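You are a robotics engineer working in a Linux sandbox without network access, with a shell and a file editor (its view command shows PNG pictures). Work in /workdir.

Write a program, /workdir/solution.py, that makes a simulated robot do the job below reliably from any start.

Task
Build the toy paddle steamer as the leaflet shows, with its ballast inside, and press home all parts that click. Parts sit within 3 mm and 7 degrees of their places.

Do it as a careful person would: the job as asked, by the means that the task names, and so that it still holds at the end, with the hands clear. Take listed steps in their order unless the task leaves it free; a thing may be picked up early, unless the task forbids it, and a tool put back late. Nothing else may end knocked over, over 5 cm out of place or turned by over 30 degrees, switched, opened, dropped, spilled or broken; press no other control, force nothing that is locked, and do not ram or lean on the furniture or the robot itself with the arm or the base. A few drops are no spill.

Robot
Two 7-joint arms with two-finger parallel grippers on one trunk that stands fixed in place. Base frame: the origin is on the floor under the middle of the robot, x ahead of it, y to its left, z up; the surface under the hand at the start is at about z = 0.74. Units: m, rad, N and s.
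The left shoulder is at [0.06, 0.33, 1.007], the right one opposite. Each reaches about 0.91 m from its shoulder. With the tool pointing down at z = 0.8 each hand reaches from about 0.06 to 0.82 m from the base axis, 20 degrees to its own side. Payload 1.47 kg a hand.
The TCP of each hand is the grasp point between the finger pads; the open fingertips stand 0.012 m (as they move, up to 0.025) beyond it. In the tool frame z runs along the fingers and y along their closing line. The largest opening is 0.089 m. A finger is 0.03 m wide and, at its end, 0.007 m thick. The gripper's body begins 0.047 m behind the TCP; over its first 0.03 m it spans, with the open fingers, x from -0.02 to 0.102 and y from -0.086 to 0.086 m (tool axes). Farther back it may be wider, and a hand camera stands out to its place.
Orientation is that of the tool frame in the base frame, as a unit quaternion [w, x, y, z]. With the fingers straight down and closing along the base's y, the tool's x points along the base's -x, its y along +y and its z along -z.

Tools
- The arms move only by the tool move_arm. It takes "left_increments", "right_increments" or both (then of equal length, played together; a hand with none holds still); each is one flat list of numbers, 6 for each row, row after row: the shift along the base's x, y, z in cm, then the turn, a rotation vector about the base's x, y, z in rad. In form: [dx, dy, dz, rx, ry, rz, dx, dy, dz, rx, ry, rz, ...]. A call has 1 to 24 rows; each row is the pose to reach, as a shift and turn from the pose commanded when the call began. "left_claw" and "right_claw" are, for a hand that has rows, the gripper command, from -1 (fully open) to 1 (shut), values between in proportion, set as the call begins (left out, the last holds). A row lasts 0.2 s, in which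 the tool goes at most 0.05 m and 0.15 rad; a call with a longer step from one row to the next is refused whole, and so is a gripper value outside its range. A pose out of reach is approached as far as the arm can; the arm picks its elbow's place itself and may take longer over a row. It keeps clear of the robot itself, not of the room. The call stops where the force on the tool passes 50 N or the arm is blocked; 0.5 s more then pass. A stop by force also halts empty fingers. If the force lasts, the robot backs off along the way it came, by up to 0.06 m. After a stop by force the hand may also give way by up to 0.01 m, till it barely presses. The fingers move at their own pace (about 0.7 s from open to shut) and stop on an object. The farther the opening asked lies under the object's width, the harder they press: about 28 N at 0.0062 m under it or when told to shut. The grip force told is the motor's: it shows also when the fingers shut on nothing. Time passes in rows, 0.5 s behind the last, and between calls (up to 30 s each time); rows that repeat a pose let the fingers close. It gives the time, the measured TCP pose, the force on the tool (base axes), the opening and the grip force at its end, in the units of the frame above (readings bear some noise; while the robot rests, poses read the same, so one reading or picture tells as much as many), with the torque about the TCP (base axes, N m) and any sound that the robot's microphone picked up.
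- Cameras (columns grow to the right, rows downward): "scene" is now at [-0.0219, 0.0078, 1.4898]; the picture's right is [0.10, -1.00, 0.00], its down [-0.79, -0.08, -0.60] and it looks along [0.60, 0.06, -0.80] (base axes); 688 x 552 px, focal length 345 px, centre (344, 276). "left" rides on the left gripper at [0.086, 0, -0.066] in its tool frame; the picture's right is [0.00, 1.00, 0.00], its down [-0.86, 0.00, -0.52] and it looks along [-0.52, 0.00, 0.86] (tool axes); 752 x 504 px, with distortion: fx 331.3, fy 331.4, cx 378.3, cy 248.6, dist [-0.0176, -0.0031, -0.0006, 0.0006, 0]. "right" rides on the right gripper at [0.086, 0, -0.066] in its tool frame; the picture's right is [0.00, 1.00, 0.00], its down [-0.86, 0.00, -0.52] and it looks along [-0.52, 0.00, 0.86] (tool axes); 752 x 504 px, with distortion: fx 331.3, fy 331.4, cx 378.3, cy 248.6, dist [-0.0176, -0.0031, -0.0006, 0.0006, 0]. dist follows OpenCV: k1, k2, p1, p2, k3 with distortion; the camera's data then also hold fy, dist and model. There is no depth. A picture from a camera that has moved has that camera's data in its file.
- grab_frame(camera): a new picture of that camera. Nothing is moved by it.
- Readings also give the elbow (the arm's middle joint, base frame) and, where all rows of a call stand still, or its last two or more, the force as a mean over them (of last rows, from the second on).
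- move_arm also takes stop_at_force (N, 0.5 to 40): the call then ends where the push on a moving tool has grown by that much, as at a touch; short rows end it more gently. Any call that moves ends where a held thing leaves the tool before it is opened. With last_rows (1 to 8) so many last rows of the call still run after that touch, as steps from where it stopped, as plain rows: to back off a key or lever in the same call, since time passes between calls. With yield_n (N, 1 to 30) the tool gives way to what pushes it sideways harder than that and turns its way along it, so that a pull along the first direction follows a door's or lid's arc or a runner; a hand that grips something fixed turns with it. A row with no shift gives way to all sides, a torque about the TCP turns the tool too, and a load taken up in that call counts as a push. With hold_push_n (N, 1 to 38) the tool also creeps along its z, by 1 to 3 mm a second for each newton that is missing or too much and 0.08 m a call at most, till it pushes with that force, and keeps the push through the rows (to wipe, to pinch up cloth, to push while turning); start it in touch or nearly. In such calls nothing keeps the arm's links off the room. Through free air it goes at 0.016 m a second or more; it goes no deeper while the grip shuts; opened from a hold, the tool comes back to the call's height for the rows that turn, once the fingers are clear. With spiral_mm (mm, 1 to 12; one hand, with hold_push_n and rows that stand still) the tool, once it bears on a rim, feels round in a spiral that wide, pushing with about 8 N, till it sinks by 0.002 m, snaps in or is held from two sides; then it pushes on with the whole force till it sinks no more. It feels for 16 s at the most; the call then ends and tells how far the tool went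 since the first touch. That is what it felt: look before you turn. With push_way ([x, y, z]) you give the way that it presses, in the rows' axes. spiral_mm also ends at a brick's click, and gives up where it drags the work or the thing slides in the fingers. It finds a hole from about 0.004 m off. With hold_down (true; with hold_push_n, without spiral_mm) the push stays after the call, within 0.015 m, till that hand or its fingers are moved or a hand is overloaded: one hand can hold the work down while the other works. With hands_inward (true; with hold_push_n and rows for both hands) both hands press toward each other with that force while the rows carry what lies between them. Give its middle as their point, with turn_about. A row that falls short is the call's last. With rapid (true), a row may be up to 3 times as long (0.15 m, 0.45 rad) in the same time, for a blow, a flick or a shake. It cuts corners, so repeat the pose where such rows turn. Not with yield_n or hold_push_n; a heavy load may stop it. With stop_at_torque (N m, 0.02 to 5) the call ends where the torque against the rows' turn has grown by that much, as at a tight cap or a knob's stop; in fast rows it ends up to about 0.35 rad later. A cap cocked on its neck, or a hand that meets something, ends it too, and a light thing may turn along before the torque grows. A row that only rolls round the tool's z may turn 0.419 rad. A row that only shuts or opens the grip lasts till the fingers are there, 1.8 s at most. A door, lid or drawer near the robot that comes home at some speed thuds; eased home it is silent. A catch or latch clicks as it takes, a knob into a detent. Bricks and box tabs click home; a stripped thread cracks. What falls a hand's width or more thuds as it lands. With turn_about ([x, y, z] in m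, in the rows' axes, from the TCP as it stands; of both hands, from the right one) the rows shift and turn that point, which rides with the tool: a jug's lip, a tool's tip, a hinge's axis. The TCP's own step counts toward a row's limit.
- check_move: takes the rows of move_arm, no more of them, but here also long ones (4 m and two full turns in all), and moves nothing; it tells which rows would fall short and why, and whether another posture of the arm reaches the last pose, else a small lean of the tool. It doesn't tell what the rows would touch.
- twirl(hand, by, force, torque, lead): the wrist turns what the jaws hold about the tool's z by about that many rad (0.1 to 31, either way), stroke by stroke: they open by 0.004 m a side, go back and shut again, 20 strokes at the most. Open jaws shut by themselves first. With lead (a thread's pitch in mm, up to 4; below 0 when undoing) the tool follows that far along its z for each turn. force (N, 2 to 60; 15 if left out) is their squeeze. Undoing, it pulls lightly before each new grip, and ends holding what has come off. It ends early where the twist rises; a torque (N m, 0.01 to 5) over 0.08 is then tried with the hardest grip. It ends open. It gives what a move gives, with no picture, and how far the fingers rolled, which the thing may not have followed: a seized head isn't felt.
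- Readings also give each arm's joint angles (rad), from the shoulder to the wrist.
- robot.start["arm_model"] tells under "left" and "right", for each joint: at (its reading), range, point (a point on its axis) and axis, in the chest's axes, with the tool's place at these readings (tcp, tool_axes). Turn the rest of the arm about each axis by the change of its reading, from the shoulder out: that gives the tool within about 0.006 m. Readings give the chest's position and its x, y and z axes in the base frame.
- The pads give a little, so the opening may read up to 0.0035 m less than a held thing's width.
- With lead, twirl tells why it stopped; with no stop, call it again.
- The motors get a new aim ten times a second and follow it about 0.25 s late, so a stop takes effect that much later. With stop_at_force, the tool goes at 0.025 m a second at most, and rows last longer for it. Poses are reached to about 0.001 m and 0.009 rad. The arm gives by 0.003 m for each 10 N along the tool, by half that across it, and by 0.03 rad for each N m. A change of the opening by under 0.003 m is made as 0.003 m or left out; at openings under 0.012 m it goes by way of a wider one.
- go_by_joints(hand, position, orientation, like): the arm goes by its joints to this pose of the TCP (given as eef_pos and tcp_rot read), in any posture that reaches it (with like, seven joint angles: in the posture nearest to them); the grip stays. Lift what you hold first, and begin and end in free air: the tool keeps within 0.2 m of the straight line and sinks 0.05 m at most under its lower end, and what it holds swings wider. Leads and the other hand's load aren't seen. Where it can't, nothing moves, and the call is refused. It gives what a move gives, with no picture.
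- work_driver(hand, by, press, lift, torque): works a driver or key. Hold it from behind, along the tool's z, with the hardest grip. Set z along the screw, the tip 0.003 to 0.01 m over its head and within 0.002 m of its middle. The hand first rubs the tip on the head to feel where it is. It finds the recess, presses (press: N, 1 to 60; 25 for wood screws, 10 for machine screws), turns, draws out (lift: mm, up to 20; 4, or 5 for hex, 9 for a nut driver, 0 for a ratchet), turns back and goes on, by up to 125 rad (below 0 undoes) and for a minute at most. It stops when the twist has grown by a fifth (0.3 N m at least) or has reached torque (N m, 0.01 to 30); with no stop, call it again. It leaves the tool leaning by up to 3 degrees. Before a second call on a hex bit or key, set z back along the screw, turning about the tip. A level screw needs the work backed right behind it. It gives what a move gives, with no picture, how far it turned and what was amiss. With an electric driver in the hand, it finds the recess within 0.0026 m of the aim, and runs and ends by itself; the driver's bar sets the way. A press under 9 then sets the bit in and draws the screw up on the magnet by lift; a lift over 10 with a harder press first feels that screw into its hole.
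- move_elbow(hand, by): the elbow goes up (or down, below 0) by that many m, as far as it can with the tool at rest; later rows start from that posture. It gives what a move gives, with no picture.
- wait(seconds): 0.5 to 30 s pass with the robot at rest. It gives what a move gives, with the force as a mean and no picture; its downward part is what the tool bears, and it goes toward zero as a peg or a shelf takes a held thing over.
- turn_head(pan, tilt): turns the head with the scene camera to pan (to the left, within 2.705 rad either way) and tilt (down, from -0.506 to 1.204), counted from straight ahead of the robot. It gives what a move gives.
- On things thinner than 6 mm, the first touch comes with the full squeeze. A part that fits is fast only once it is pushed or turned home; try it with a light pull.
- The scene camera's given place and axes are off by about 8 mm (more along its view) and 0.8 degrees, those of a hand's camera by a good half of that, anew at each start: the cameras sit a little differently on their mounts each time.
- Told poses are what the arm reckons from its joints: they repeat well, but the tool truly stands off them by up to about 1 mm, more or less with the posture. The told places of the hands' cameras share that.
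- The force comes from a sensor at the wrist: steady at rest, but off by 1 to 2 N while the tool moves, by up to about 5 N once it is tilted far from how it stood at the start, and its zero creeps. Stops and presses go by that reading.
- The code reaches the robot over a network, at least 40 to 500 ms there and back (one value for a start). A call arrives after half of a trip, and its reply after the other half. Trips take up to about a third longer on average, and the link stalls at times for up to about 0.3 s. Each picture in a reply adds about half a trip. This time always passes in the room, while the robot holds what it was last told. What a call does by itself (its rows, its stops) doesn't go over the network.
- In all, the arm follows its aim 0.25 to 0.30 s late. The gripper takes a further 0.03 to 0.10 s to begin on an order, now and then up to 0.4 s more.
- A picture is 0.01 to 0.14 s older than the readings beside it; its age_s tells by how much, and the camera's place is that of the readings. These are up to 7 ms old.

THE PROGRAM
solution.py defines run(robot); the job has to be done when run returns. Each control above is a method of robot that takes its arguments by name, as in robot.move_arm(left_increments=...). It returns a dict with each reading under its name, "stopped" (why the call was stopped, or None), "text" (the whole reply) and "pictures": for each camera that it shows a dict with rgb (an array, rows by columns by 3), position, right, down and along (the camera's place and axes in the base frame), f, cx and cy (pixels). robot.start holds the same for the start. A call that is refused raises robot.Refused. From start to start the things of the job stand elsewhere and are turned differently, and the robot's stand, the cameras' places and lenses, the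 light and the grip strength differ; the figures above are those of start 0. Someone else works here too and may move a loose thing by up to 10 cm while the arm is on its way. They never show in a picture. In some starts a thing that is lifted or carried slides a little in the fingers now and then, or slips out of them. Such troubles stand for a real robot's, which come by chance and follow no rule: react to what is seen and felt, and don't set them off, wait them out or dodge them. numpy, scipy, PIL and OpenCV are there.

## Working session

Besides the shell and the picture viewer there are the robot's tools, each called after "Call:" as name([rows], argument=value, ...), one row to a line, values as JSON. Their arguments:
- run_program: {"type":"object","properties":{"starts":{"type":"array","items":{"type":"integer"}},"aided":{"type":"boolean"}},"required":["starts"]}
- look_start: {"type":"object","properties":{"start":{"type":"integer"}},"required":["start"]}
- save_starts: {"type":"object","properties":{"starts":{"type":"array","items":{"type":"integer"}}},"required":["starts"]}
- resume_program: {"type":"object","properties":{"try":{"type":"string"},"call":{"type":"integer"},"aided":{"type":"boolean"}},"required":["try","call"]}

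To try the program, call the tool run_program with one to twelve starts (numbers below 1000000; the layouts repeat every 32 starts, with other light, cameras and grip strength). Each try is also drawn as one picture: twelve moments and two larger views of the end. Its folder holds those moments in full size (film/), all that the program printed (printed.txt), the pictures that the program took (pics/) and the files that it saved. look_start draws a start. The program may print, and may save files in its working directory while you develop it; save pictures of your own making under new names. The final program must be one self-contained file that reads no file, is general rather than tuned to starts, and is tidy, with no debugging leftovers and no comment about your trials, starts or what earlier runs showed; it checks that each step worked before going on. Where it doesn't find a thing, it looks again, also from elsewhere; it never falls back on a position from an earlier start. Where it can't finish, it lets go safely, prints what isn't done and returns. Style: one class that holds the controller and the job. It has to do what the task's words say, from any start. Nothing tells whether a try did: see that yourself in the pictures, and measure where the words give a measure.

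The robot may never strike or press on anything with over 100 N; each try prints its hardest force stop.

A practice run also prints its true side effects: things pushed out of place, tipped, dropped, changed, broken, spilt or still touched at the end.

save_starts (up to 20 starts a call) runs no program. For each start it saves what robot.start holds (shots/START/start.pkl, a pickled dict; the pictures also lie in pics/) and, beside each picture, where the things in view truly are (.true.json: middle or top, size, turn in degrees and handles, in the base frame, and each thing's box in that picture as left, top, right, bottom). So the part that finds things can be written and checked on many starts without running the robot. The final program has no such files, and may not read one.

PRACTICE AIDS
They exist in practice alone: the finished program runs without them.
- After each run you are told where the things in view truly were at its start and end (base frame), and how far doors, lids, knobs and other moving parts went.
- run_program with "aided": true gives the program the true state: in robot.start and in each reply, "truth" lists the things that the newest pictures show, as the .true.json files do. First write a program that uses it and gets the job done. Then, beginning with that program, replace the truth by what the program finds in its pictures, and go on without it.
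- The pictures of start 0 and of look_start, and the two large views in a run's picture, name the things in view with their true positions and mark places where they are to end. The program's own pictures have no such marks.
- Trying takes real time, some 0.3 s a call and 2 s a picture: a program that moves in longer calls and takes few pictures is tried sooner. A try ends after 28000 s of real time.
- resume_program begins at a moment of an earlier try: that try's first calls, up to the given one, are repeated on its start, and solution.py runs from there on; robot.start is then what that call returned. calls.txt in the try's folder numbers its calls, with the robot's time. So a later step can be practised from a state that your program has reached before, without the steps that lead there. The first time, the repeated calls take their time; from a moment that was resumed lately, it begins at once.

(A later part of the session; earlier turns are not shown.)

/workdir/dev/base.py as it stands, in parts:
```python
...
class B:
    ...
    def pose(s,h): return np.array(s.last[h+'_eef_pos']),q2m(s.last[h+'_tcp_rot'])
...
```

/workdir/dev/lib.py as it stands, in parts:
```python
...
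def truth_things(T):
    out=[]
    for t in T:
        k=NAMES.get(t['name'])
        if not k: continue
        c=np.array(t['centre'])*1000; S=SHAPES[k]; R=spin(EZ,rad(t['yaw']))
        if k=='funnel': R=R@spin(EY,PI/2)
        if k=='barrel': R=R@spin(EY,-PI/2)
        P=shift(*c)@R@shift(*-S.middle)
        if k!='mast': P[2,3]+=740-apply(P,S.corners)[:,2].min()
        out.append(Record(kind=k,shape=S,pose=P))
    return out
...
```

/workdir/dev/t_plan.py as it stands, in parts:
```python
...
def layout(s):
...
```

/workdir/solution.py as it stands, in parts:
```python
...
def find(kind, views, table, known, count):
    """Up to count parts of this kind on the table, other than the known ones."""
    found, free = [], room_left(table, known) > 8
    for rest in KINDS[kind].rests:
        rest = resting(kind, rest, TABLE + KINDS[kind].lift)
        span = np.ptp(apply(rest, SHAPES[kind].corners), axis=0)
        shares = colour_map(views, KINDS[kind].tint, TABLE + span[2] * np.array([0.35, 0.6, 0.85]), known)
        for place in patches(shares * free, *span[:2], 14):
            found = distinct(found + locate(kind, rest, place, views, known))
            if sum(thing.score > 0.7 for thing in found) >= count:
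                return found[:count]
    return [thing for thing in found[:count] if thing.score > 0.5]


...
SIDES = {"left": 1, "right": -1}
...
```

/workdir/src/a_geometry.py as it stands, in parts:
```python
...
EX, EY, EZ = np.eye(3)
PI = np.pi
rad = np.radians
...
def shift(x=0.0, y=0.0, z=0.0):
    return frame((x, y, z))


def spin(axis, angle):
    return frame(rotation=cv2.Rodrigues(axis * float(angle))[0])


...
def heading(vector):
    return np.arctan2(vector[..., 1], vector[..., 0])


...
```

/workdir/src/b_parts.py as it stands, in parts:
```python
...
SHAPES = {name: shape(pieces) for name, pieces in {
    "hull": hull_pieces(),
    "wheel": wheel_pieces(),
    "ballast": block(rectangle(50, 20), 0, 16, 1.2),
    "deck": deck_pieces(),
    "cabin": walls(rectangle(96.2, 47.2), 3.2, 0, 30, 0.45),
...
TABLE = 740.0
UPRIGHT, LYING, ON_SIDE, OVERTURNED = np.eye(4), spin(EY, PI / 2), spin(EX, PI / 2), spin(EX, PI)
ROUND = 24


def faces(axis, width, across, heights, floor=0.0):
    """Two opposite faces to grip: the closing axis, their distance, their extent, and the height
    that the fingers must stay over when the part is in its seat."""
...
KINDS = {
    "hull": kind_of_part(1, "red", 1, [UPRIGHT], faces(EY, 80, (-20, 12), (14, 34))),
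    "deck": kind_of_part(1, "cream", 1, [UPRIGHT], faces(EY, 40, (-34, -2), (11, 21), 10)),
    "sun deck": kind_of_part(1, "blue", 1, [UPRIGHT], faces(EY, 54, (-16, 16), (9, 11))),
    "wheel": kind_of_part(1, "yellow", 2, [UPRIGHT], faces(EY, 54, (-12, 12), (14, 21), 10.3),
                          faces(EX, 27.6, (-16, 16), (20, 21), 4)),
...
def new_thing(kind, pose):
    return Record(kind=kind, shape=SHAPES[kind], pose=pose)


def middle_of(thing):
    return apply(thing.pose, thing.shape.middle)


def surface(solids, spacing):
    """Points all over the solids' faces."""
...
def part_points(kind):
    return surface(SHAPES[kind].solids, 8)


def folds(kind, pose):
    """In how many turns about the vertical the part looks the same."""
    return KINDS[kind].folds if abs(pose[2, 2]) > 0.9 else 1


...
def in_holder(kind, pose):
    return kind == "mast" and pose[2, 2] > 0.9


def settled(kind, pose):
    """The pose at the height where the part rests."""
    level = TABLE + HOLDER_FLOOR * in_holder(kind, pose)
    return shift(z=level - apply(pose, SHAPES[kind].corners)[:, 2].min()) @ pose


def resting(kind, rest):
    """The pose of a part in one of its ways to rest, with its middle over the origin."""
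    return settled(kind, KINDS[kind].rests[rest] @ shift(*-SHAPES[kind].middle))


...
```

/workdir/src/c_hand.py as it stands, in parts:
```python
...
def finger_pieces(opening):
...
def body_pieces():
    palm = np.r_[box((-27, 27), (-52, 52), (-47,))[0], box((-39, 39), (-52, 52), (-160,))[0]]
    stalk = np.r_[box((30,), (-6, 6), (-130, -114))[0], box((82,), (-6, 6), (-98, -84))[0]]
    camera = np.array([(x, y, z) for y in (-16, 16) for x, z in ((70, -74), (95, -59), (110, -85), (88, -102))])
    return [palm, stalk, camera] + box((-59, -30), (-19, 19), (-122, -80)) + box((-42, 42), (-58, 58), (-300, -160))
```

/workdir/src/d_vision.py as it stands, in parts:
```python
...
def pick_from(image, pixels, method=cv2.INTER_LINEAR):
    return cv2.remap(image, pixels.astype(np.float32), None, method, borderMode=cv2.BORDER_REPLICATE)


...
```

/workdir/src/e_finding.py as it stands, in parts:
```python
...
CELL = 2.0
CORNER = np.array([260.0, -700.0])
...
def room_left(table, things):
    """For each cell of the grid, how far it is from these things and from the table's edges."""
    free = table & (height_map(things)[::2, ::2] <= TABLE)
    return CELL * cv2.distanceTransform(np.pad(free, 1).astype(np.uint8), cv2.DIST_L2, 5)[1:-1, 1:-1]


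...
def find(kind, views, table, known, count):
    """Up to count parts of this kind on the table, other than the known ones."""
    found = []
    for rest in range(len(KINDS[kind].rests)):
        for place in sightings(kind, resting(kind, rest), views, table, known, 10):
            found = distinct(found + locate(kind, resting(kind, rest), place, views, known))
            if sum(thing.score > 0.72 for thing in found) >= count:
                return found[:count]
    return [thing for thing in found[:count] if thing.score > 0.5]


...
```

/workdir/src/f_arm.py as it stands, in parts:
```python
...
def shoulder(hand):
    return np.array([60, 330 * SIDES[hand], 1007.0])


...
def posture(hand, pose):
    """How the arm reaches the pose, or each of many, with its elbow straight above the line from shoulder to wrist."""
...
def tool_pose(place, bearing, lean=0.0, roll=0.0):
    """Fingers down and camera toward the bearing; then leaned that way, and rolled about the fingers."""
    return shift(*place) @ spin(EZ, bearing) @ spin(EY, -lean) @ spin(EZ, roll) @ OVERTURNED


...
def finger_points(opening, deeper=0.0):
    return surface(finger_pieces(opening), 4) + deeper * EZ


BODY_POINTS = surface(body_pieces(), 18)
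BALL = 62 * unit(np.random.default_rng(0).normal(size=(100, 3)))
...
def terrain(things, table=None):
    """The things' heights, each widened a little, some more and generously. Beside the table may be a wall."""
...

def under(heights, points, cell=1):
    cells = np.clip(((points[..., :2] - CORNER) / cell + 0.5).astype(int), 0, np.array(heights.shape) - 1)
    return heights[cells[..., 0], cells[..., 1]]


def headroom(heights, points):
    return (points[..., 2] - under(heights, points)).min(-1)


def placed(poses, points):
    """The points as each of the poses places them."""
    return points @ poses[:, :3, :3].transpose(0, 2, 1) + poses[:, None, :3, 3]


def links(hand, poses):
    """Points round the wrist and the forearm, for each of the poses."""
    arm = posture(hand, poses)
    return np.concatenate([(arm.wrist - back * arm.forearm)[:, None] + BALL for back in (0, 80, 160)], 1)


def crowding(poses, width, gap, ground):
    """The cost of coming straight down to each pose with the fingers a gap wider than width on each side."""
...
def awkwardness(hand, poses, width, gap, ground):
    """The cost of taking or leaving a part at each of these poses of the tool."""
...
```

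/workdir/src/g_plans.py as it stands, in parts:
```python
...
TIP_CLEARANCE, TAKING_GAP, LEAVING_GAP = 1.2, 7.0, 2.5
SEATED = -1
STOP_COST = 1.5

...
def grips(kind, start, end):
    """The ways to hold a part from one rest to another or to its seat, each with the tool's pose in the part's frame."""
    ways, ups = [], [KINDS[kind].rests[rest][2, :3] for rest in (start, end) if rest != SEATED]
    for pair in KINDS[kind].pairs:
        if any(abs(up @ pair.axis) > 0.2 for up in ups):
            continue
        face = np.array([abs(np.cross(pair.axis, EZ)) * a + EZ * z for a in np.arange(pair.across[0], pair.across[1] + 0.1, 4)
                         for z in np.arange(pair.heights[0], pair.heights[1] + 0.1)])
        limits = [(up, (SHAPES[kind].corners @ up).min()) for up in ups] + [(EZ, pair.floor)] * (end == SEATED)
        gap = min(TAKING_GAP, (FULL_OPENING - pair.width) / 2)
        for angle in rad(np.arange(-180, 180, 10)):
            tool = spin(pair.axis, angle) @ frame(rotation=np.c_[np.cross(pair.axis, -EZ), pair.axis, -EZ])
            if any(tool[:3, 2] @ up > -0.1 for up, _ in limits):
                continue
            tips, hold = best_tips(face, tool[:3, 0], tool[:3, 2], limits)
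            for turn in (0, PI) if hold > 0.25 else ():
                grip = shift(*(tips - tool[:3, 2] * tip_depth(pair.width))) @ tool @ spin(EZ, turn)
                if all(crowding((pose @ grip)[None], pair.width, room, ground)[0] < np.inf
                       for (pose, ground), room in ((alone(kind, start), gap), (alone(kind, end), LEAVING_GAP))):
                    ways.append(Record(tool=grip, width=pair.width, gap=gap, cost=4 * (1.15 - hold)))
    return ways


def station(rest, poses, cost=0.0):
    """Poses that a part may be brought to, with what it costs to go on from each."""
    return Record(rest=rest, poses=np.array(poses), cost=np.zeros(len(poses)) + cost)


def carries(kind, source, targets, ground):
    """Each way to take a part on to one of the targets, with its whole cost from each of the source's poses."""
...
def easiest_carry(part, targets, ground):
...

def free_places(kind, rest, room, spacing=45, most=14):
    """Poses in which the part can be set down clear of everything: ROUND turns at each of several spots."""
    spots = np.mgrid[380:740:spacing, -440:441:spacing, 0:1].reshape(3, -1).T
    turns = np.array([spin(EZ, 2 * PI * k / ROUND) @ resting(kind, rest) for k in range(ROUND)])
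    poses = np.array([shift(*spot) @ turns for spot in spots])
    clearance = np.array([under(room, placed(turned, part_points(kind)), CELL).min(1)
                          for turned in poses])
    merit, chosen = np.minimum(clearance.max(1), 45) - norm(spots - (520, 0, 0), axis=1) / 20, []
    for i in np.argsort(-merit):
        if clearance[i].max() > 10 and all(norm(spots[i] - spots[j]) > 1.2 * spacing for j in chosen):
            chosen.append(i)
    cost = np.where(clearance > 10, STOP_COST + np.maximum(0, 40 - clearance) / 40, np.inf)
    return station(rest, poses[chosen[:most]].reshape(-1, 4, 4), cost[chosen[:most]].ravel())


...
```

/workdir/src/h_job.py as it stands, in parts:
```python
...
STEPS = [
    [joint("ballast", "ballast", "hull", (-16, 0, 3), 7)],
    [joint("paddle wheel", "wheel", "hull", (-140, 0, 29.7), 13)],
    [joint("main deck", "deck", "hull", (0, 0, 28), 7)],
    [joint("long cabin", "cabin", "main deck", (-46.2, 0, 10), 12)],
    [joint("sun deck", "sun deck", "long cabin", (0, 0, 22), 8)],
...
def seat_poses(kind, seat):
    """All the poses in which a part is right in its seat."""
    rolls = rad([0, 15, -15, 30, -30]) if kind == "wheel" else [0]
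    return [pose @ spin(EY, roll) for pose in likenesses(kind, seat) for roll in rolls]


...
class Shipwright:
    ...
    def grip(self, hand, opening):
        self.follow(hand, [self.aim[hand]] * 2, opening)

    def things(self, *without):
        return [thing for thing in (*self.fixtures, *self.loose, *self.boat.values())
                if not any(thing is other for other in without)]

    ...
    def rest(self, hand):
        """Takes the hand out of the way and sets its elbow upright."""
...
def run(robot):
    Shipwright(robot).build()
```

```bash
cd /workdir && python - <<'E'
p='src/b_parts.py'; s=open(p).read()
s=s.replace('''UPRIGHT, LYING, ON_SIDE, OVERTURNED = np.eye(4), spin(EY, PI / 2), spin(EX, PI / 2), spin(EX, PI)
ROUND = 24
''','''ROUND = 24
# Ways to rest: pitch and roll in degrees. A squat round part that is let go leaning rights itself.
UPRIGHT, LYING, ON_SIDE, OVERTURNED, LEANING, SEATED = (0, 0), (90, 0), (0, 90), (180, 0), (20, 0), None
SQUAT = ("barrel", "band", "lamp")
''')
old=s[s.index("def resting"):]
new='''def tipped(rest):
    return spin(EY, rad(rest[0])) @ spin(EX, rad(rest[1]))


def resting(kind, rest):
    """The pose of a part that rests this way, with its middle over the origin."""
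    return settled(kind, tipped(rest) @ shift(*-SHAPES[kind].middle))


def rest_of(part):
    return max(KINDS[part.kind].rests, key=lambda rest: tipped(rest)[2, :3] @ part.pose[2, :3])
'''
s=s.replace(old,new).replace("abs(pose[2, 2]) > 0.9 else 1","abs(pose[2, 2]) > 0.97 else 1")
open(p,'w').write(s)
p='src/e_finding.py'; s=open(p).read()
s=s.replace("for rest in range(len(KINDS[kind].rests)):","for rest in KINDS[kind].rests:")
open(p,'w').write(s)
p='src/f_arm.py'; s=open(p).read()
s=s.replace("spin(EZ, roll) @ OVERTURNED","spin(EZ, roll) @ spin(EX, PI)")
open(p,'w').write(s)
p='src/g_plans.py'; s=open(p).read()
s=s.replace("SEATED = -1\n","")
s=s.replace("[KINDS[kind].rests[rest][2, :3] for rest in (start, end) if rest != SEATED]","[tipped(rest)[2, :3] for rest in (start, end) if rest != SEATED]")
s=s.replace("if hold > 0.25 else","if hold > 0.12 else").replace("cost=4 * (1.15 - hold)))","cost=4 * (1.15 - hold) + 20 * max(0, 0.25 - hold)))")
old=s[s.index("def free_places"):]
new='''def turned_at(spots, kind, rest):
    """The part's poses at these spots, ROUND turns at each."""
    turns = np.array([spin(EZ, 2 * PI * k / ROUND) @ resting(kind, rest) for k in range(ROUND)])
    return np.array([shift(*spot) @ turns for spot in spots]).reshape(-1, 4, 4)


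def free_places(kind, rest, room):
    """Some spots where the part can be set down, and for each turn there a cost for the want of room."""
    spots = np.mgrid[380:740:45, -440:441:45, 0:1].reshape(3, -1).T
    clearance = np.array([under(room, placed(turned_at([spot], kind, rest), part_points(kind)), CELL).min(1) for spot in spots])
    chosen = []
    for i in np.argsort(norm(spots - (520, 0, 0), axis=1) / 20 - np.minimum(clearance.max(1), 45)):
        if len(chosen) < 12 and all(norm(spots[i] - spots[j]) > 60 for j in chosen):
            chosen.append(i)
    clearance = clearance[chosen].ravel()
    return spots[chosen], np.where(clearance > 10, np.maximum(0, 40 - clearance) / 40, np.inf)


def stops(kind, rest, room, targets, ground):
    """The stations where a part may be set down to rest this way, on its way to the targets."""
    spots, cost = free_places(kind, rest, room)
    place = station(rest, turned_at(spots, kind, rest))
    onward = np.min([cost + np.inf] + [way.costs for way in carries(kind, place, targets, ground)], 0)
    alike = onward.reshape(len(spots), folds(kind, place.poses[0]), -1)
    place.cost = STOP_COST + cost + np.broadcast_to(alike.min(1, keepdims=True), alike.shape).ravel()
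    leaning = station(LEANING, turned_at(spots, kind, LEANING), place.cost + 0.5)
    return [place] + [leaning] * (rest == UPRIGHT and kind in SQUAT)


def plan_carry(part, seats, ground, room):
    """The first carry of the easiest way to a seat, which may lead by stops on the table for a new grip."""
    kind, targets = part.kind, [station(SEATED, seats)]
    rests = [rest for rest in KINDS[kind].rests if rest != OVERTURNED and not in_holder(kind, tipped(rest))]
    least = min(grip.cost for grip in grips(kind, UPRIGHT, SEATED))
    way = easiest_carry(part, targets, ground)
    for count in range(1, 4):
        if way and way.cost < (count + 1) * (least + STOP_COST):
            break
        targets = targets[:1] + [place for rest in rests for place in stops(kind, rest, room, targets, ground)]
        way = easiest_carry(part, targets, ground)
    return way
'''
s=s.replace(old,new)
open(p,'w').write(s)
E
python - <<'E'
exec(open('/workdir/dev/lib.py').read())
for k in ('barrel','funnel','lamp','band','mast'):
      for b in [SEATED,UPRIGHT,LEANING]:
        G=grips(k,LYING,b); print(k,b,' '.join(f"{np.degrees(np.arccos(-g.tool[2,2])):.0f}{'^' if g.tool[2,0]>0.01 else ''}:{g.cost:.1f}" for g in sorted(G,key=lambda g:(g.width,g.tool[2,2]))))
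E
(python dev/t_plan.py 0,1,2,3 > /tmp/a.txt &  python dev/t_plan.py 4,5,6,7 > /tmp/b.txt; wait); cat /tmp/a.txt /tmp/b.txt
```

```text
barrel None 30:5.1 80:1.9 80^:1.9
barrel (0, 0) 30:5.1
barrel (20, 0) 30:2.8 40:3.2 50:3.4 50^:3.4 60:3.6 60^:3.6 70^:3.3 80^:1.5
funnel None 30:3.0 40:3.5 50:3.6 50^:3.6 60:3.5 60^:3.5 70:2.7 70^:2.7 80:0.8 80^:0.8
funnel (0, 0) 30:3.0 40:3.5 50^:3.6 60^:3.5
funnel (20, 0) 30:2.6 40:2.8 50:2.8 50^:2.8 60:2.6 60^:2.6 70^:1.9 80^:0.4
lamp None 80:2.5 80^:2.5
lamp (0, 0) 
lamp (20, 0) 30:2.9 80^:3.1
band None 30:3.3 40:5.8 60:5.1 60^:5.1 70:2.0 70^:2.0 80:0.2 80^:0.2
band (0, 0) 
band (20, 0) 30:1.3 40:2.6 50:3.5 50^:3.5 60:4.2 60^:4.2 70^:2.2 80^:0.7
mast None 70:5.4 70^:5.4 80:2.9 80^:2.9
mast (0, 0) 70^:5.4 80^:2.9
mast (20, 0) 70:5.4 70^:5.4 80:2.9 80^:2.9 90^:0.3 100^:2.9
Still running in the background as job /tmp/bash_jobs.1000/07e034afa03c (pid 2598).
```

```bash
cd /workdir; ps aux | grep t_plan | head; cat /tmp/a.txt /tmp/b.txt; cat /tmp/bash_jobs.1000/07e034afa03c/rc /tmp/bash_jobs.1000/07e034afa03c/stderr; free -m
```

```text
agent     2733  0.0  0.0   4320  2636 ?        S    14:52   0:00 grep t_plan
0 117 s hull [558.  14.] -95 funnel r3.7 t20/70 q0.8/-0.9; funnel r5.2 t40/50 q0.5/-2.1; barrel NONE [ 482. -318.]; barrel NONE [702. -47.]
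1 154 s hull [525.  43.] -97 funnel r4.3 t20/70 q-1.6/-0.9; funnel l6.6 t0/0 q0.6/-1.6 r4.5 t50/40 q-1.7/1.3; barrel NONE [ 550. -140.]; barrel NONE [445. -61.]
2 147 s hull [603.  98.] -70 funnel l3.3 t20/70 q1.4/0.3; funnel l4.6 t30/60 q-0.9/-0.8; barrel NONE [ 630. -103.]; barrel NONE [ 465. -194.]
3 156 s hull [593.  55.] 154 deck NONE [710. 324.]; sun deck l5.3 t10/10 q0.2/1.4 l2.1 t0/0 q-1.3/0.0; funnel r2.9 t10/80 q0.8/-2.3; funnel r4.9 t30/60 q-0.7/2.1; barrel NONE [422.  94.]; barrel NONE [ 534. -394.]
4 127 s hull [564.  -8.] -90 funnel r3.1 t10/80 q0.5/2.4; funnel l6.5 t0/0 q0.4/-1.6 r4.4 t50/40 q-1.7/1.2; barrel NONE [ 443. -390.]; barrel NONE [484.  59.]
5 147 s hull [667.   2.] -34 deck NONE [760. 424.]; funnel r3.0 t10/80 q0.4/2.4; funnel r5.5 t30/60 q-2.1/0.9; ring r3.6 t20/20 q-0.7/-0.5; barrel NONE [ 726. -201.]; barrel NONE [ 672. -292.]
6 137 s hull [571.  81.] 78 funnel l3.2 t10/80 q-0.8/2.4; funnel r5.0 t30/60 q-1.8/-0.9; barrel NONE [ 652. -119.]; barrel NONE [451. -72.]
7 178 s hull [732. 149.] -4 funnel r2.9 t10/80 q-0.8/2.2; funnel l6.3 t40/50 q2.1/-1.0; ring l8.0 t60/60 q-0.4/-1.9; barrel NONE [730. -44.]; barrel NONE [786.  29.]; mast r13.8 t80/10 q-2.4/-1.2 l6.7 t20/70 q-1.0/1.0
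0
               total        used        free      shared  buff/cache   available
Mem:            3984         269        3804          13          69        3715
Swap:              0           0           0
```

```bash
cd /workdir && cat > /tmp/z.py <<'E'
__name__='x'; exec(open('/workdir/dev/t_plan.py').read())
S=layout(0)
for ch in STEPS[:10]:
    for st in ch:
        S.loose=[t for t in S.loose if t.kind!=st.kind]; S.boat[st.name]=new_thing(st.kind,S.boat[st.base].pose@st.seat)
st=STEPS[10][0]; p=[t for t in S.loose if t.kind=='barrel'][0]; O=S.things(p); G=terrain(O,S.table); R=room_left(S.table,O)
seats=np.array(seat_poses('barrel',S.boat[st.base].pose@st.seat))
for g in grips('barrel',UPRIGHT,SEATED)[:]:
    if abs(g.tool[2,2])>0.9: print(round(np.degrees(np.arccos(-g.tool[2,2]))),g.tool[:3,3],crowding(seats@g.tool,18,2.5,G))
for r in (UPRIGHT,LYING):
    t0=time.time(); sp,c=free_places('barrel',r,R); print(time.time()-t0,sp[:,:2].tolist(),c[::24]); t0=time.time()
    for x in stops('barrel',r,R,[station(SEATED,seats)],G): print(x.rest,x.cost.reshape(-1,24).min(1),time.time()-t0)
import cProfile,pstats
cProfile.run('w=plan_carry(p,seats,G,R)','/tmp/prof'); print(w); pstats.Stats('/tmp/prof').sort_stats('cumtime').print_stats(14)
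E
timeout 500 python /tmp/z.py 2>&1 | cut -c1-220
```

```text
20 [ 2.61  0.   30.15] [inf inf inf inf inf inf inf inf inf inf inf inf 0.6 0.6 inf inf inf inf inf inf inf inf inf inf]
20 [ 2.61  0.   30.15] [inf inf inf inf inf inf inf inf inf inf inf inf 0.6 0.6 inf inf inf inf inf inf inf inf inf inf]
10 [ 6.02  0.   28.66] [ inf  inf  inf  inf  inf  inf  inf  inf  inf  inf  inf  inf 1.02 0.6   inf  inf  inf  inf  inf  inf  inf  inf  inf  inf]
10 [ 6.02  0.   28.66] [ inf  inf  inf  inf  inf  inf  inf  inf  inf  inf  inf  inf 0.6  1.02  inf  inf  inf  inf  inf  inf  inf  inf  inf  inf]
0 [ 0.    0.   26.35] [0.73 1.33 1.33 0.73  inf  inf  inf  inf  inf  inf  inf 0.73 0.73 1.33 1.33 0.73  inf  inf  inf  inf  inf  inf  inf 0.73]
0 [ 0.    0.   26.35] [0.73 1.33 1.33 0.73  inf  inf  inf  inf  inf  inf  inf 0.73 0.73 1.33 1.33 0.73  inf  inf  inf  inf  inf  inf  inf 0.73]
10 [-6.02  0.   28.66] [0.6  1.02  inf  inf  inf  inf  inf  inf  inf  inf  inf  inf  inf  inf  inf  inf  inf  inf  inf  inf  inf  inf  inf  inf]
10 [-6.02  0.   28.66] [1.02 0.6   inf  inf  inf  inf  inf  inf  inf  inf  inf  inf  inf  inf  inf  inf  inf  inf  inf  inf  inf  inf  inf  inf]
20 [-2.61  0.   30.15] [0.6 0.6 inf inf inf inf inf inf inf inf inf inf inf inf inf inf inf inf inf inf inf inf inf inf]
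20 [-2.61  0.   30.15] [0.6 0.6 inf inf inf inf inf inf inf inf inf inf inf inf inf inf inf inf inf inf inf inf inf inf]
0.136016845703125 [[470, 55], [470, -80], [425, 10], [425, 100], [650, 10], [605, -125], [470, 145], [425, -125], [650, -80], [515, -170], [695, 55], [380, -35]] [0. 0. 0. 0. 0. 0. 0. 0. 0. 0. 0. 0.]
(0, 0) [3.26 2.88 2.89 2.89 2.89 2.93 2.92 2.89 2.94 2.89 3.29 2.89] 1.7601752281188965
(20, 0) [3.76 3.38 3.39 3.39 3.39 3.43 3.42 3.39 3.44 3.39 3.79 3.39] 1.760392427444458
0.13590192794799805 [[470, -80], [425, 10], [470, 100], [650, 10], [605, -125], [425, -125], [515, -170], [425, 145], [695, 55], [650, -80], [470, 190], [380, -35]] [0.   0.   0.   0.   0.   0.   0.   0.   0.   0.05 0.  
(90, 0) [9.03  inf 8.89 8.51 8.55 8.96 8.66 8.93 8.5  8.64 8.68  inf] 0.35137057304382324
None
Mon Dec 28 14:53:09 2026    /tmp/prof

         3833785 function calls (3833782 primitive calls) in 24.512 seconds

   Ordered by: cumulative time
   List reduced from 151 to 14 due to restriction <14>

   ncalls  tottime  percall  cumtime  percall filename:lineno(function)
        1    0.000    0.000   24.512   24.512 {built-in method builtins.exec}
        1    0.000    0.000   24.512   24.512 <string>:1(<module>)
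        1    0.000    0.000   24.512   24.512 /workdir/src/g_plans.py:108(plan_carry)
        6    0.001    0.000   23.932    3.989 /workdir/src/g_plans.py:97(stops)
      448    0.030    0.000   23.518    0.052 /workdir/src/g_plans.py:56(carries)
     1298    0.101    0.000   23.354    0.018 /workdir/src/f_arm.py:122(awkwardness)
     2381    0.099    0.000   19.392    0.008 /workdir/src/f_arm.py:113(crowding)
     9301    0.973    0.000   16.984    0.002 /workdir/src/f_arm.py:98(headroom)
    10261   10.809    0.001   15.885    0.002 /workdir/src/f_arm.py:93(under)
    38860    0.019    0.000    4.548    0.000 {method 'clip' of 'numpy.ndarray' objects}
     5722    3.326    0.001    3.330    0.001 /workdir/src/f_arm.py:102(placed)
```

```bash
cd /workdir && python - <<'E'
p='src/f_arm.py'; s=open(p).read()
old=s[s.index("def under("):s.index("def links(")]
new='''def under(heights, points, cell=1):
    """The map's values under the points, which come in rows."""
    return pick_from(heights, (points[..., 1::-1] - CORNER[::-1].astype(np.float32)) / cell, cv2.INTER_NEAREST)


def headroom(heights, points):
    return (points[..., 2] - under(heights, points)).min(1) if len(points) else np.zeros(0)


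def placed(poses, points):
    """A row of the points for each of the poses."""
    points = np.c_[points, np.ones(len(points))].astype(np.float32)
    return (np.reshape(poses, (-1, 4, 4))[:, :3].astype(np.float32) @ points.T).transpose(0, 2, 1)


'''
s=s.replace(old,new)
s=s.replace('''    return surface(finger_pieces(opening), 4) + deeper * EZ
''','''    points, sparse = surface(finger_pieces(opening), 4), surface(finger_pieces(opening), 8)
    return np.r_[points[points[:, 2] > 8], sparse[sparse[:, 2] <= 8]] + deeper * EZ
''')
s=s.replace("BODY_POINTS = surface(body_pieces(), 18)","BODY_POINTS = surface(body_pieces(), 20)")
open(p,'w').write(s)
p='dev/lib.py'; s=open(p).read()
s=s.replace("if k=='barrel': R=R@spin(EY,-PI/2)","if k=='barrel': R=R@spin(EZ,PI)@spin(EY,PI/2)")
open(p,'w').write(s)
E
timeout 500 python /tmp/z.py 2>&1 | cut -c1-220 | tail -26; python -c "
exec(open('/workdir/dev/lib.py').read())
print(len(finger_points(30)),len(BODY_POINTS))"
```

```text
       [ 0.,  0.,  1.,  0.],
       [ 0.,  0.,  0.,  1.]]))
Mon Dec 28 14:53:31 2026    /tmp/prof

         2238516 function calls (2238513 primitive calls) in 4.175 seconds

   Ordered by: cumulative time
   List reduced from 156 to 14 due to restriction <14>

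   ncalls  tottime  percall  cumtime  percall filename:lineno(function)
        1    0.000    0.000    4.175    4.175 {built-in method builtins.exec}
        1    0.000    0.000    4.175    4.175 <string>:1(<module>)
        1    0.000    0.000    4.175    4.175 /workdir/src/g_plans.py:108(plan_carry)
        4    0.001    0.000    3.734    0.933 /workdir/src/g_plans.py:97(stops)
      286    0.013    0.000    3.482    0.012 /workdir/src/g_plans.py:56(carries)
      665    0.035    0.000    3.354    0.005 /workdir/src/f_arm.py:124(awkwardness)
     1343    0.032    0.000    1.651    0.001 /workdir/src/f_arm.py:115(crowding)
     5149    0.071    0.000    1.566    0.000 /workdir/src/f_arm.py:99(headroom)
     5361    0.324    0.000    1.466    0.000 /workdir/src/f_arm.py:94(under)
     2450    0.294    0.000    1.180    0.000 /workdir/src/f_arm.py:21(posture)
     5361    0.005    0.000    1.139    0.000 /workdir/src/d_vision.py:42(pick_from)
     5361    1.098    0.000    1.098    0.000 {remap}
     1120    0.194    0.000    0.699    0.001 /workdir/src/f_arm.py:109(links)
        4    0.002    0.000    0.682    0.171 /workdir/src/g_plans.py:85(free_places)


1042 644
```

```bash
cd /workdir && cat > /tmp/z.py <<'E'
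__name__='x'; exec(open('/workdir/dev/t_plan.py').read())
for s in (3,5):
    S=layout(s)
    for ch in STEPS[:2]:
        for st in ch:
            S.loose=[t for t in S.loose if t.kind!=st.kind]; S.boat[st.name]=new_thing(st.kind,S.boat[st.base].pose@st.seat)
    st=STEPS[2][0]; p=[t for t in S.loose if t.kind=='deck'][0]; O=S.things(p); G=terrain(O,S.table); R=room_left(S.table,O)
    print(s,p.pose[:2,3],np.degrees(heading(p.pose[:3,0])))
    seat=S.boat['hull'].pose@st.seat
    for g in grips('deck',UPRIGHT,SEATED):
        A=(p.pose@g.tool)[None]; B=(seat@g.tool)[None]; a=posture('left',A[0])
        print(round(np.degrees(np.arccos(-g.tool[2,2]))),round(g.cost,1),round(a.span),round(posture('left',shift(z=60)@A[0]).span),a.joints[4:],crowding(A,40,7,G),awkwardness('left',A,40,7,G),[awkwardness(h,B,40,2.5,G) for h in SIDES])
    sp,c=free_places('deck',UPRIGHT,R); print(sp[:,:2].tolist(),(c<9).reshape(-1,24).sum(1))
E
timeout 500 python /tmp/z.py 2>&1 | cut -c1-220
```

```text
3 [710.1 324. ] 2.0
20 5.7 470 471 [-0.06  0.27 -3.04] [0.] [inf] [array([inf]), array([inf])]
20 5.7 470 471 [-0.06  0.27  0.1 ] [0.] [0.59] [array([inf]), array([inf])]
10 3.2 512 515 [-0.02  0.57 -3.08] [0.] [inf] [array([0.01]), array([0.51])]
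10 3.2 512 515 [-0.02  0.57  0.06] [0.] [0.02] [array([inf]), array([1.59])]
0 2.4 556 561 [ 0.    0.88 -3.1 ] [0.] [inf] [array([0.]), array([0.11])]
0 2.4 556 561 [0.   0.88 0.05] [0.] [0.] [array([inf]), array([0.92])]
10 3.2 604 609 [ 0.01  1.22 -3.1 ] [0.] [inf] [array([0.01]), array([0.13])]
10 3.2 604 609 [0.01 1.22 0.04] [0.] [0.1] [array([inf]), array([0.61])]
20 5.7 653 659 [ 0.01  1.74 -3.1 ] [0.] [inf] [array([0.49]), array([0.18])]
20 5.7 653 659 [0.01 1.74 0.04] [0.] [inf] [array([inf]), array([0.34])]
[[560, -170], [650, 235], [605, 190], [695, 190], [515, 190], [695, 280], [605, -125], [605, -215], [650, 370], [560, -80], [695, 415], [515, -35]] [16 16  8 16 10 23  8  9 11  4 24  7]
5 [759.9  424.03] 164.0
20 5.7 737 741 [-0.12  1.71 -0.35] [0.] [inf] [array([inf]), array([0.31])]
20 5.7 737 741 [-0.12  1.71  2.79] [0.] [inf] [array([0.17]), array([0.19])]
10 3.2 690 695 [-0.06  1.55 -0.37] [0.] [inf] [array([inf]), array([0.52])]
10 3.2 690 695 [-0.06  1.55  2.77] [0.] [inf] [array([0.02]), array([0.14])]
0 2.4 647 651 [-0.   1.3 -0.4] [0.] [inf] [array([inf]), array([1.01])]
0 2.4 647 651 [-0.    1.3   2.74] [0.] [inf] [array([0.01]), array([0.34])]
10 3.2 606 609 [ 0.09  0.86 -0.48] [0.] [0.21] [array([inf]), array([1.79])]
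10 3.2 606 609 [0.09 0.86 2.66] [0.] [inf] [array([inf]), array([0.89])]
20 5.7 568 569 [ 0.27  0.56 -0.64] [0.] [0.1] [array([inf]), array([inf])]
20 5.7 568 569 [0.27 0.56 2.5 ] [0.] [2.1] [array([inf]), array([inf])]
[[470, -35], [515, -80], [425, 10], [425, -80], [425, 100], [470, 190], [515, 235], [425, -260], [470, -350], [650, 370], [515, -395], [425, -395]] [14  9  8  7  9 16  9  7 15 15 16 10]
```

```bash
cd /workdir && python - <<'E'
p='src/g_plans.py'; s=open(p).read()
s=s.replace("+ [(EZ, pair.floor)] * (end == SEATED)","+ [(EZ, pair.floor)] * (end in (SEATED, start))")
open(p,'w').write(s)
E
(timeout 560 python dev/t_plan.py 0,1,2,3,8,9,10,11 > /tmp/a.txt &  timeout 560 python dev/t_plan.py 4,5,6,7,12,13,14,15 > /tmp/b.txt; wait); cat /tmp/a.txt /tmp/b.txt
```

```text
0 27 s hull [558.  14.] -95 funnel r3.7 t20/70 q0.8/-0.9; funnel r5.2 t40/50 q0.5/-2.1; barrel r6.8 t10/60 q-0.0/-2.3 r1.5 t20/40 q1.3/1.1; barrel r8.0 t10/60 q1.3/-2.2 l2.3 t40/20 q1.3/-0.8
1 24 s hull [525.  43.] -97 funnel r4.3 t20/70 q-1.6/-0.9; funnel r8.0 t10/10 q-2.4/0.8 l3.9 t20/70 q0.4/-0.6; barrel r4.8 t10/80 q1.4/-2.4; barrel l7.0 t10/60 q-0.6/-2.1 r2.5 t30/10 q-1.7/-1.0
2 15 s hull [603.  98.] -70 funnel l3.3 t20/70 q1.4/0.3; funnel l4.6 t20/70 q-0.7/-0.7; barrel l5.2 t10/80 q-0.9/2.5; barrel l8.2 t10/60 q-1.7/2.2 r2.2 t10/30 q-0.2/-1.6
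3 16 s hull [593.  55.] 154 deck l6.7 t0/0 q0.0/-1.5 l2.7 t0/0 q1.6/0.0; sun deck l5.3 t10/10 q0.2/1.4 l2.1 t0/0 q-1.3/0.0; funnel r2.9 t10/80 q0.8/-2.3; funnel r4.5 t20/70 q-0.8/2.2; barrel l4.6 t10/80 q-1.1/2.4; barrel r7.5 t10/60 q-0.6/-2.3 r2.1 t20/40 q1.3/-1.1
8 26 s hull [610. -66.] -177 deck l4.4 t10/10 q0.0/0.8; funnel r5.3 t30/60 q-1.5/-0.8; funnel NONE [749. 147.]; barrel r4.7 t10/80 q1.4/2.4; barrel r7.7 t10/60 q-1.9/2.2 l1.9 t0/20 q-0.1/1.1
9 45 s hull [599. -83.] -93 funnel r4.0 t20/70 q0.7/-0.8; funnel NONE [ 829. -337.]; barrel r7.9 t10/10 q0.2/-0.3 l4.4 t10/80 q-1.3/2.4; barrel r8.8 t30/40 q-1.0/-0.1 r1.9 t0/20 q-0.1/1.5
10 24 s hull [578. 183.] 168 funnel r3.5 t20/70 q0.4/1.0; funnel l3.9 t20/70 q0.6/0.5; barrel r7.0 t10/60 q-1.5/2.3 r1.5 t20/40 q-1.4/-1.3; barrel l8.0 t40/30 q1.5/0.0 l1.9 t20/40 q0.0/0.8
11 16 s hull [596. -23.] 76 funnel r3.5 t20/70 q-1.6/0.6; funnel r4.4 t20/70 q-1.7/-0.7; barrel r4.5 t10/80 q1.3/2.4; barrel r7.5 t10/60 q-1.6/2.2 l2.0 t0/20 q0.1/-1.7
4 48 s hull [564.  -8.] -90 funnel r3.1 t10/80 q0.5/2.4; funnel NONE [702.  69.]; barrel r6.5 t10/60 q-0.0/-2.1 l1.9 t30/10 q1.3/-0.8; barrel NONE [484.  59.]
5 30 s hull [667.   2.] -34 deck l7.9 t10/10 q-0.5/-1.1 r2.8 t0/0 q-0.8/1.1; funnel r3.0 t10/80 q0.4/2.4; funnel r4.6 t20/70 q-2.0/0.8; ring r3.6 t20/20 q-0.7/-0.5; barrel NONE [ 726. -201.]; barrel NONE [ 672. -292.]
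6 14 s hull [571.  81.] 78 funnel l3.2 t10/80 q-0.8/2.4; funnel r4.4 t20/70 q-1.5/-0.9; barrel r4.7 t10/80 q-1.8/2.4; barrel r8.2 t30/40 q-1.6/-0.4 l2.1 t20/40 q1.5/1.0
7 35 s hull [732. 149.] -4 funnel r2.9 t10/80 q-0.8/2.2; funnel l6.3 t40/50 q2.1/-1.0; ring l8.0 t60/60 q-0.4/-1.9; barrel NONE [730. -44.]; barrel NONE [786.  29.]; mast r14.1 t80/10 q-2.4/-1.2 l6.9 t20/70 q-1.0/1.0
12 19 s hull [676.  54.] -15 deck l3.9 t10/10 q-0.9/0.2; sun deck l4.6 t10/10 q-2.4/0.2; funnel r3.1 t10/80 q1.3/2.4; funnel r6.0 t30/60 q2.2/-0.9; ring r4.4 t20/20 q-1.2/0.3; barrel r4.5 t10/80 q-1.6/-2.3; barrel r9.4 t10/60 q-1.1/2.3 l3.4 t30/50 q-0.9/-2.0
13 23 s hull [566.  56.] -92 funnel r3.1 t10/80 q-0.7/2.2; funnel r5.1 t30/60 q-1.0/0.9; barrel l6.7 t10/60 q-1.4/2.2 r2.1 t20/40 q0.2/-2.0; barrel l7.7 t10/60 q0.8/-2.2 l2.4 t20/40 q1.7/-1.1
14 56 s hull [620. 112.] -90 deck l5.1 t10/10 q2.0/-1.1; funnel NONE [746.  52.]; funnel NONE [739. 163.]; barrel r6.9 t10/60 q-0.1/2.3 r1.5 t20/40 q-1.2/1.3; barrel NONE [693. -56.]
15 25 s hull [523. -82.] -129 funnel l3.2 t10/80 q0.5/-2.4; funnel r4.5 t20/70 q1.0/-0.3; barrel r6.6 t10/60 q0.6/2.2 r2.0 t20/40 q-1.8/0.6; barrel r7.5 t10/60 q-1.9/2.2 r2.0 t20/40 q-1.8/-0.9
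```

```bash
cd /workdir && cat > /tmp/z.py <<'E'
__name__='x'; exec(open('/workdir/dev/t_plan.py').read())
from collections import defaultdict
D=defaultdict(list); P=defaultdict(list)
for s in range(16):
    S=layout(s)
    for t in S.loose+[S.boat['hull']]:
        c=middle_of(t); d=min(norm((c-shoulder(h))[:2]) for h in SIDES); D[t.kind].append(round(d)); P[t.kind].append(c[:2])
for k in D:
    p=np.array(P[k]); print(k,len(D[k]),sorted(D[k])[-8:],p.min(0).round(),p.max(0).round())
E
timeout 500 python /tmp/z.py 2>&1 | cut -c1-220
```

```text
ballast 16 [484, 486, 504, 561, 603, 610, 648, 686] [ 367. -209.] [666. 345.]
wheel 16 [402, 417, 445, 459, 465, 467, 468, 497] [388.  83.] [557. 361.]
band 32 [603, 611, 614, 650, 650, 689, 697, 712] [ 353. -485.] [749. 134.]
mast 16 [587, 601, 639, 641, 685, 702, 718, 733] [ 485. -391.] [ 791. -116.]
ring 16 [622, 624, 637, 667, 671, 675, 709, 727] [ 374. -468.] [775. -81.]
deck 16 [674, 678, 702, 706, 717, 730, 744, 744] [605. 183.] [804. 501.]
cabin 16 [517, 518, 540, 549, 560, 570, 571, 614] [367. 239.] [667. 571.]
sun deck 16 [472, 472, 476, 490, 512, 533, 545, 704] [385. 149.] [763. 525.]
wheelhouse 16 [462, 467, 478, 478, 508, 568, 628, 702] [ 383. -293.] [725. 289.]
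roof 16 [501, 503, 538, 556, 601, 662, 700, 716] [ 396. -325.] [733. 138.]
funnel 32 [687, 693, 695, 699, 713, 740, 769, 774] [ 380. -498.] [829. 163.]
barrel 32 [673, 678, 690, 693, 702, 705, 728, 786] [ 402. -480.] [786.  94.]
hull 16 [594, 601, 604, 624, 632, 652, 666, 672] [528. -65.] [708. 178.]
```

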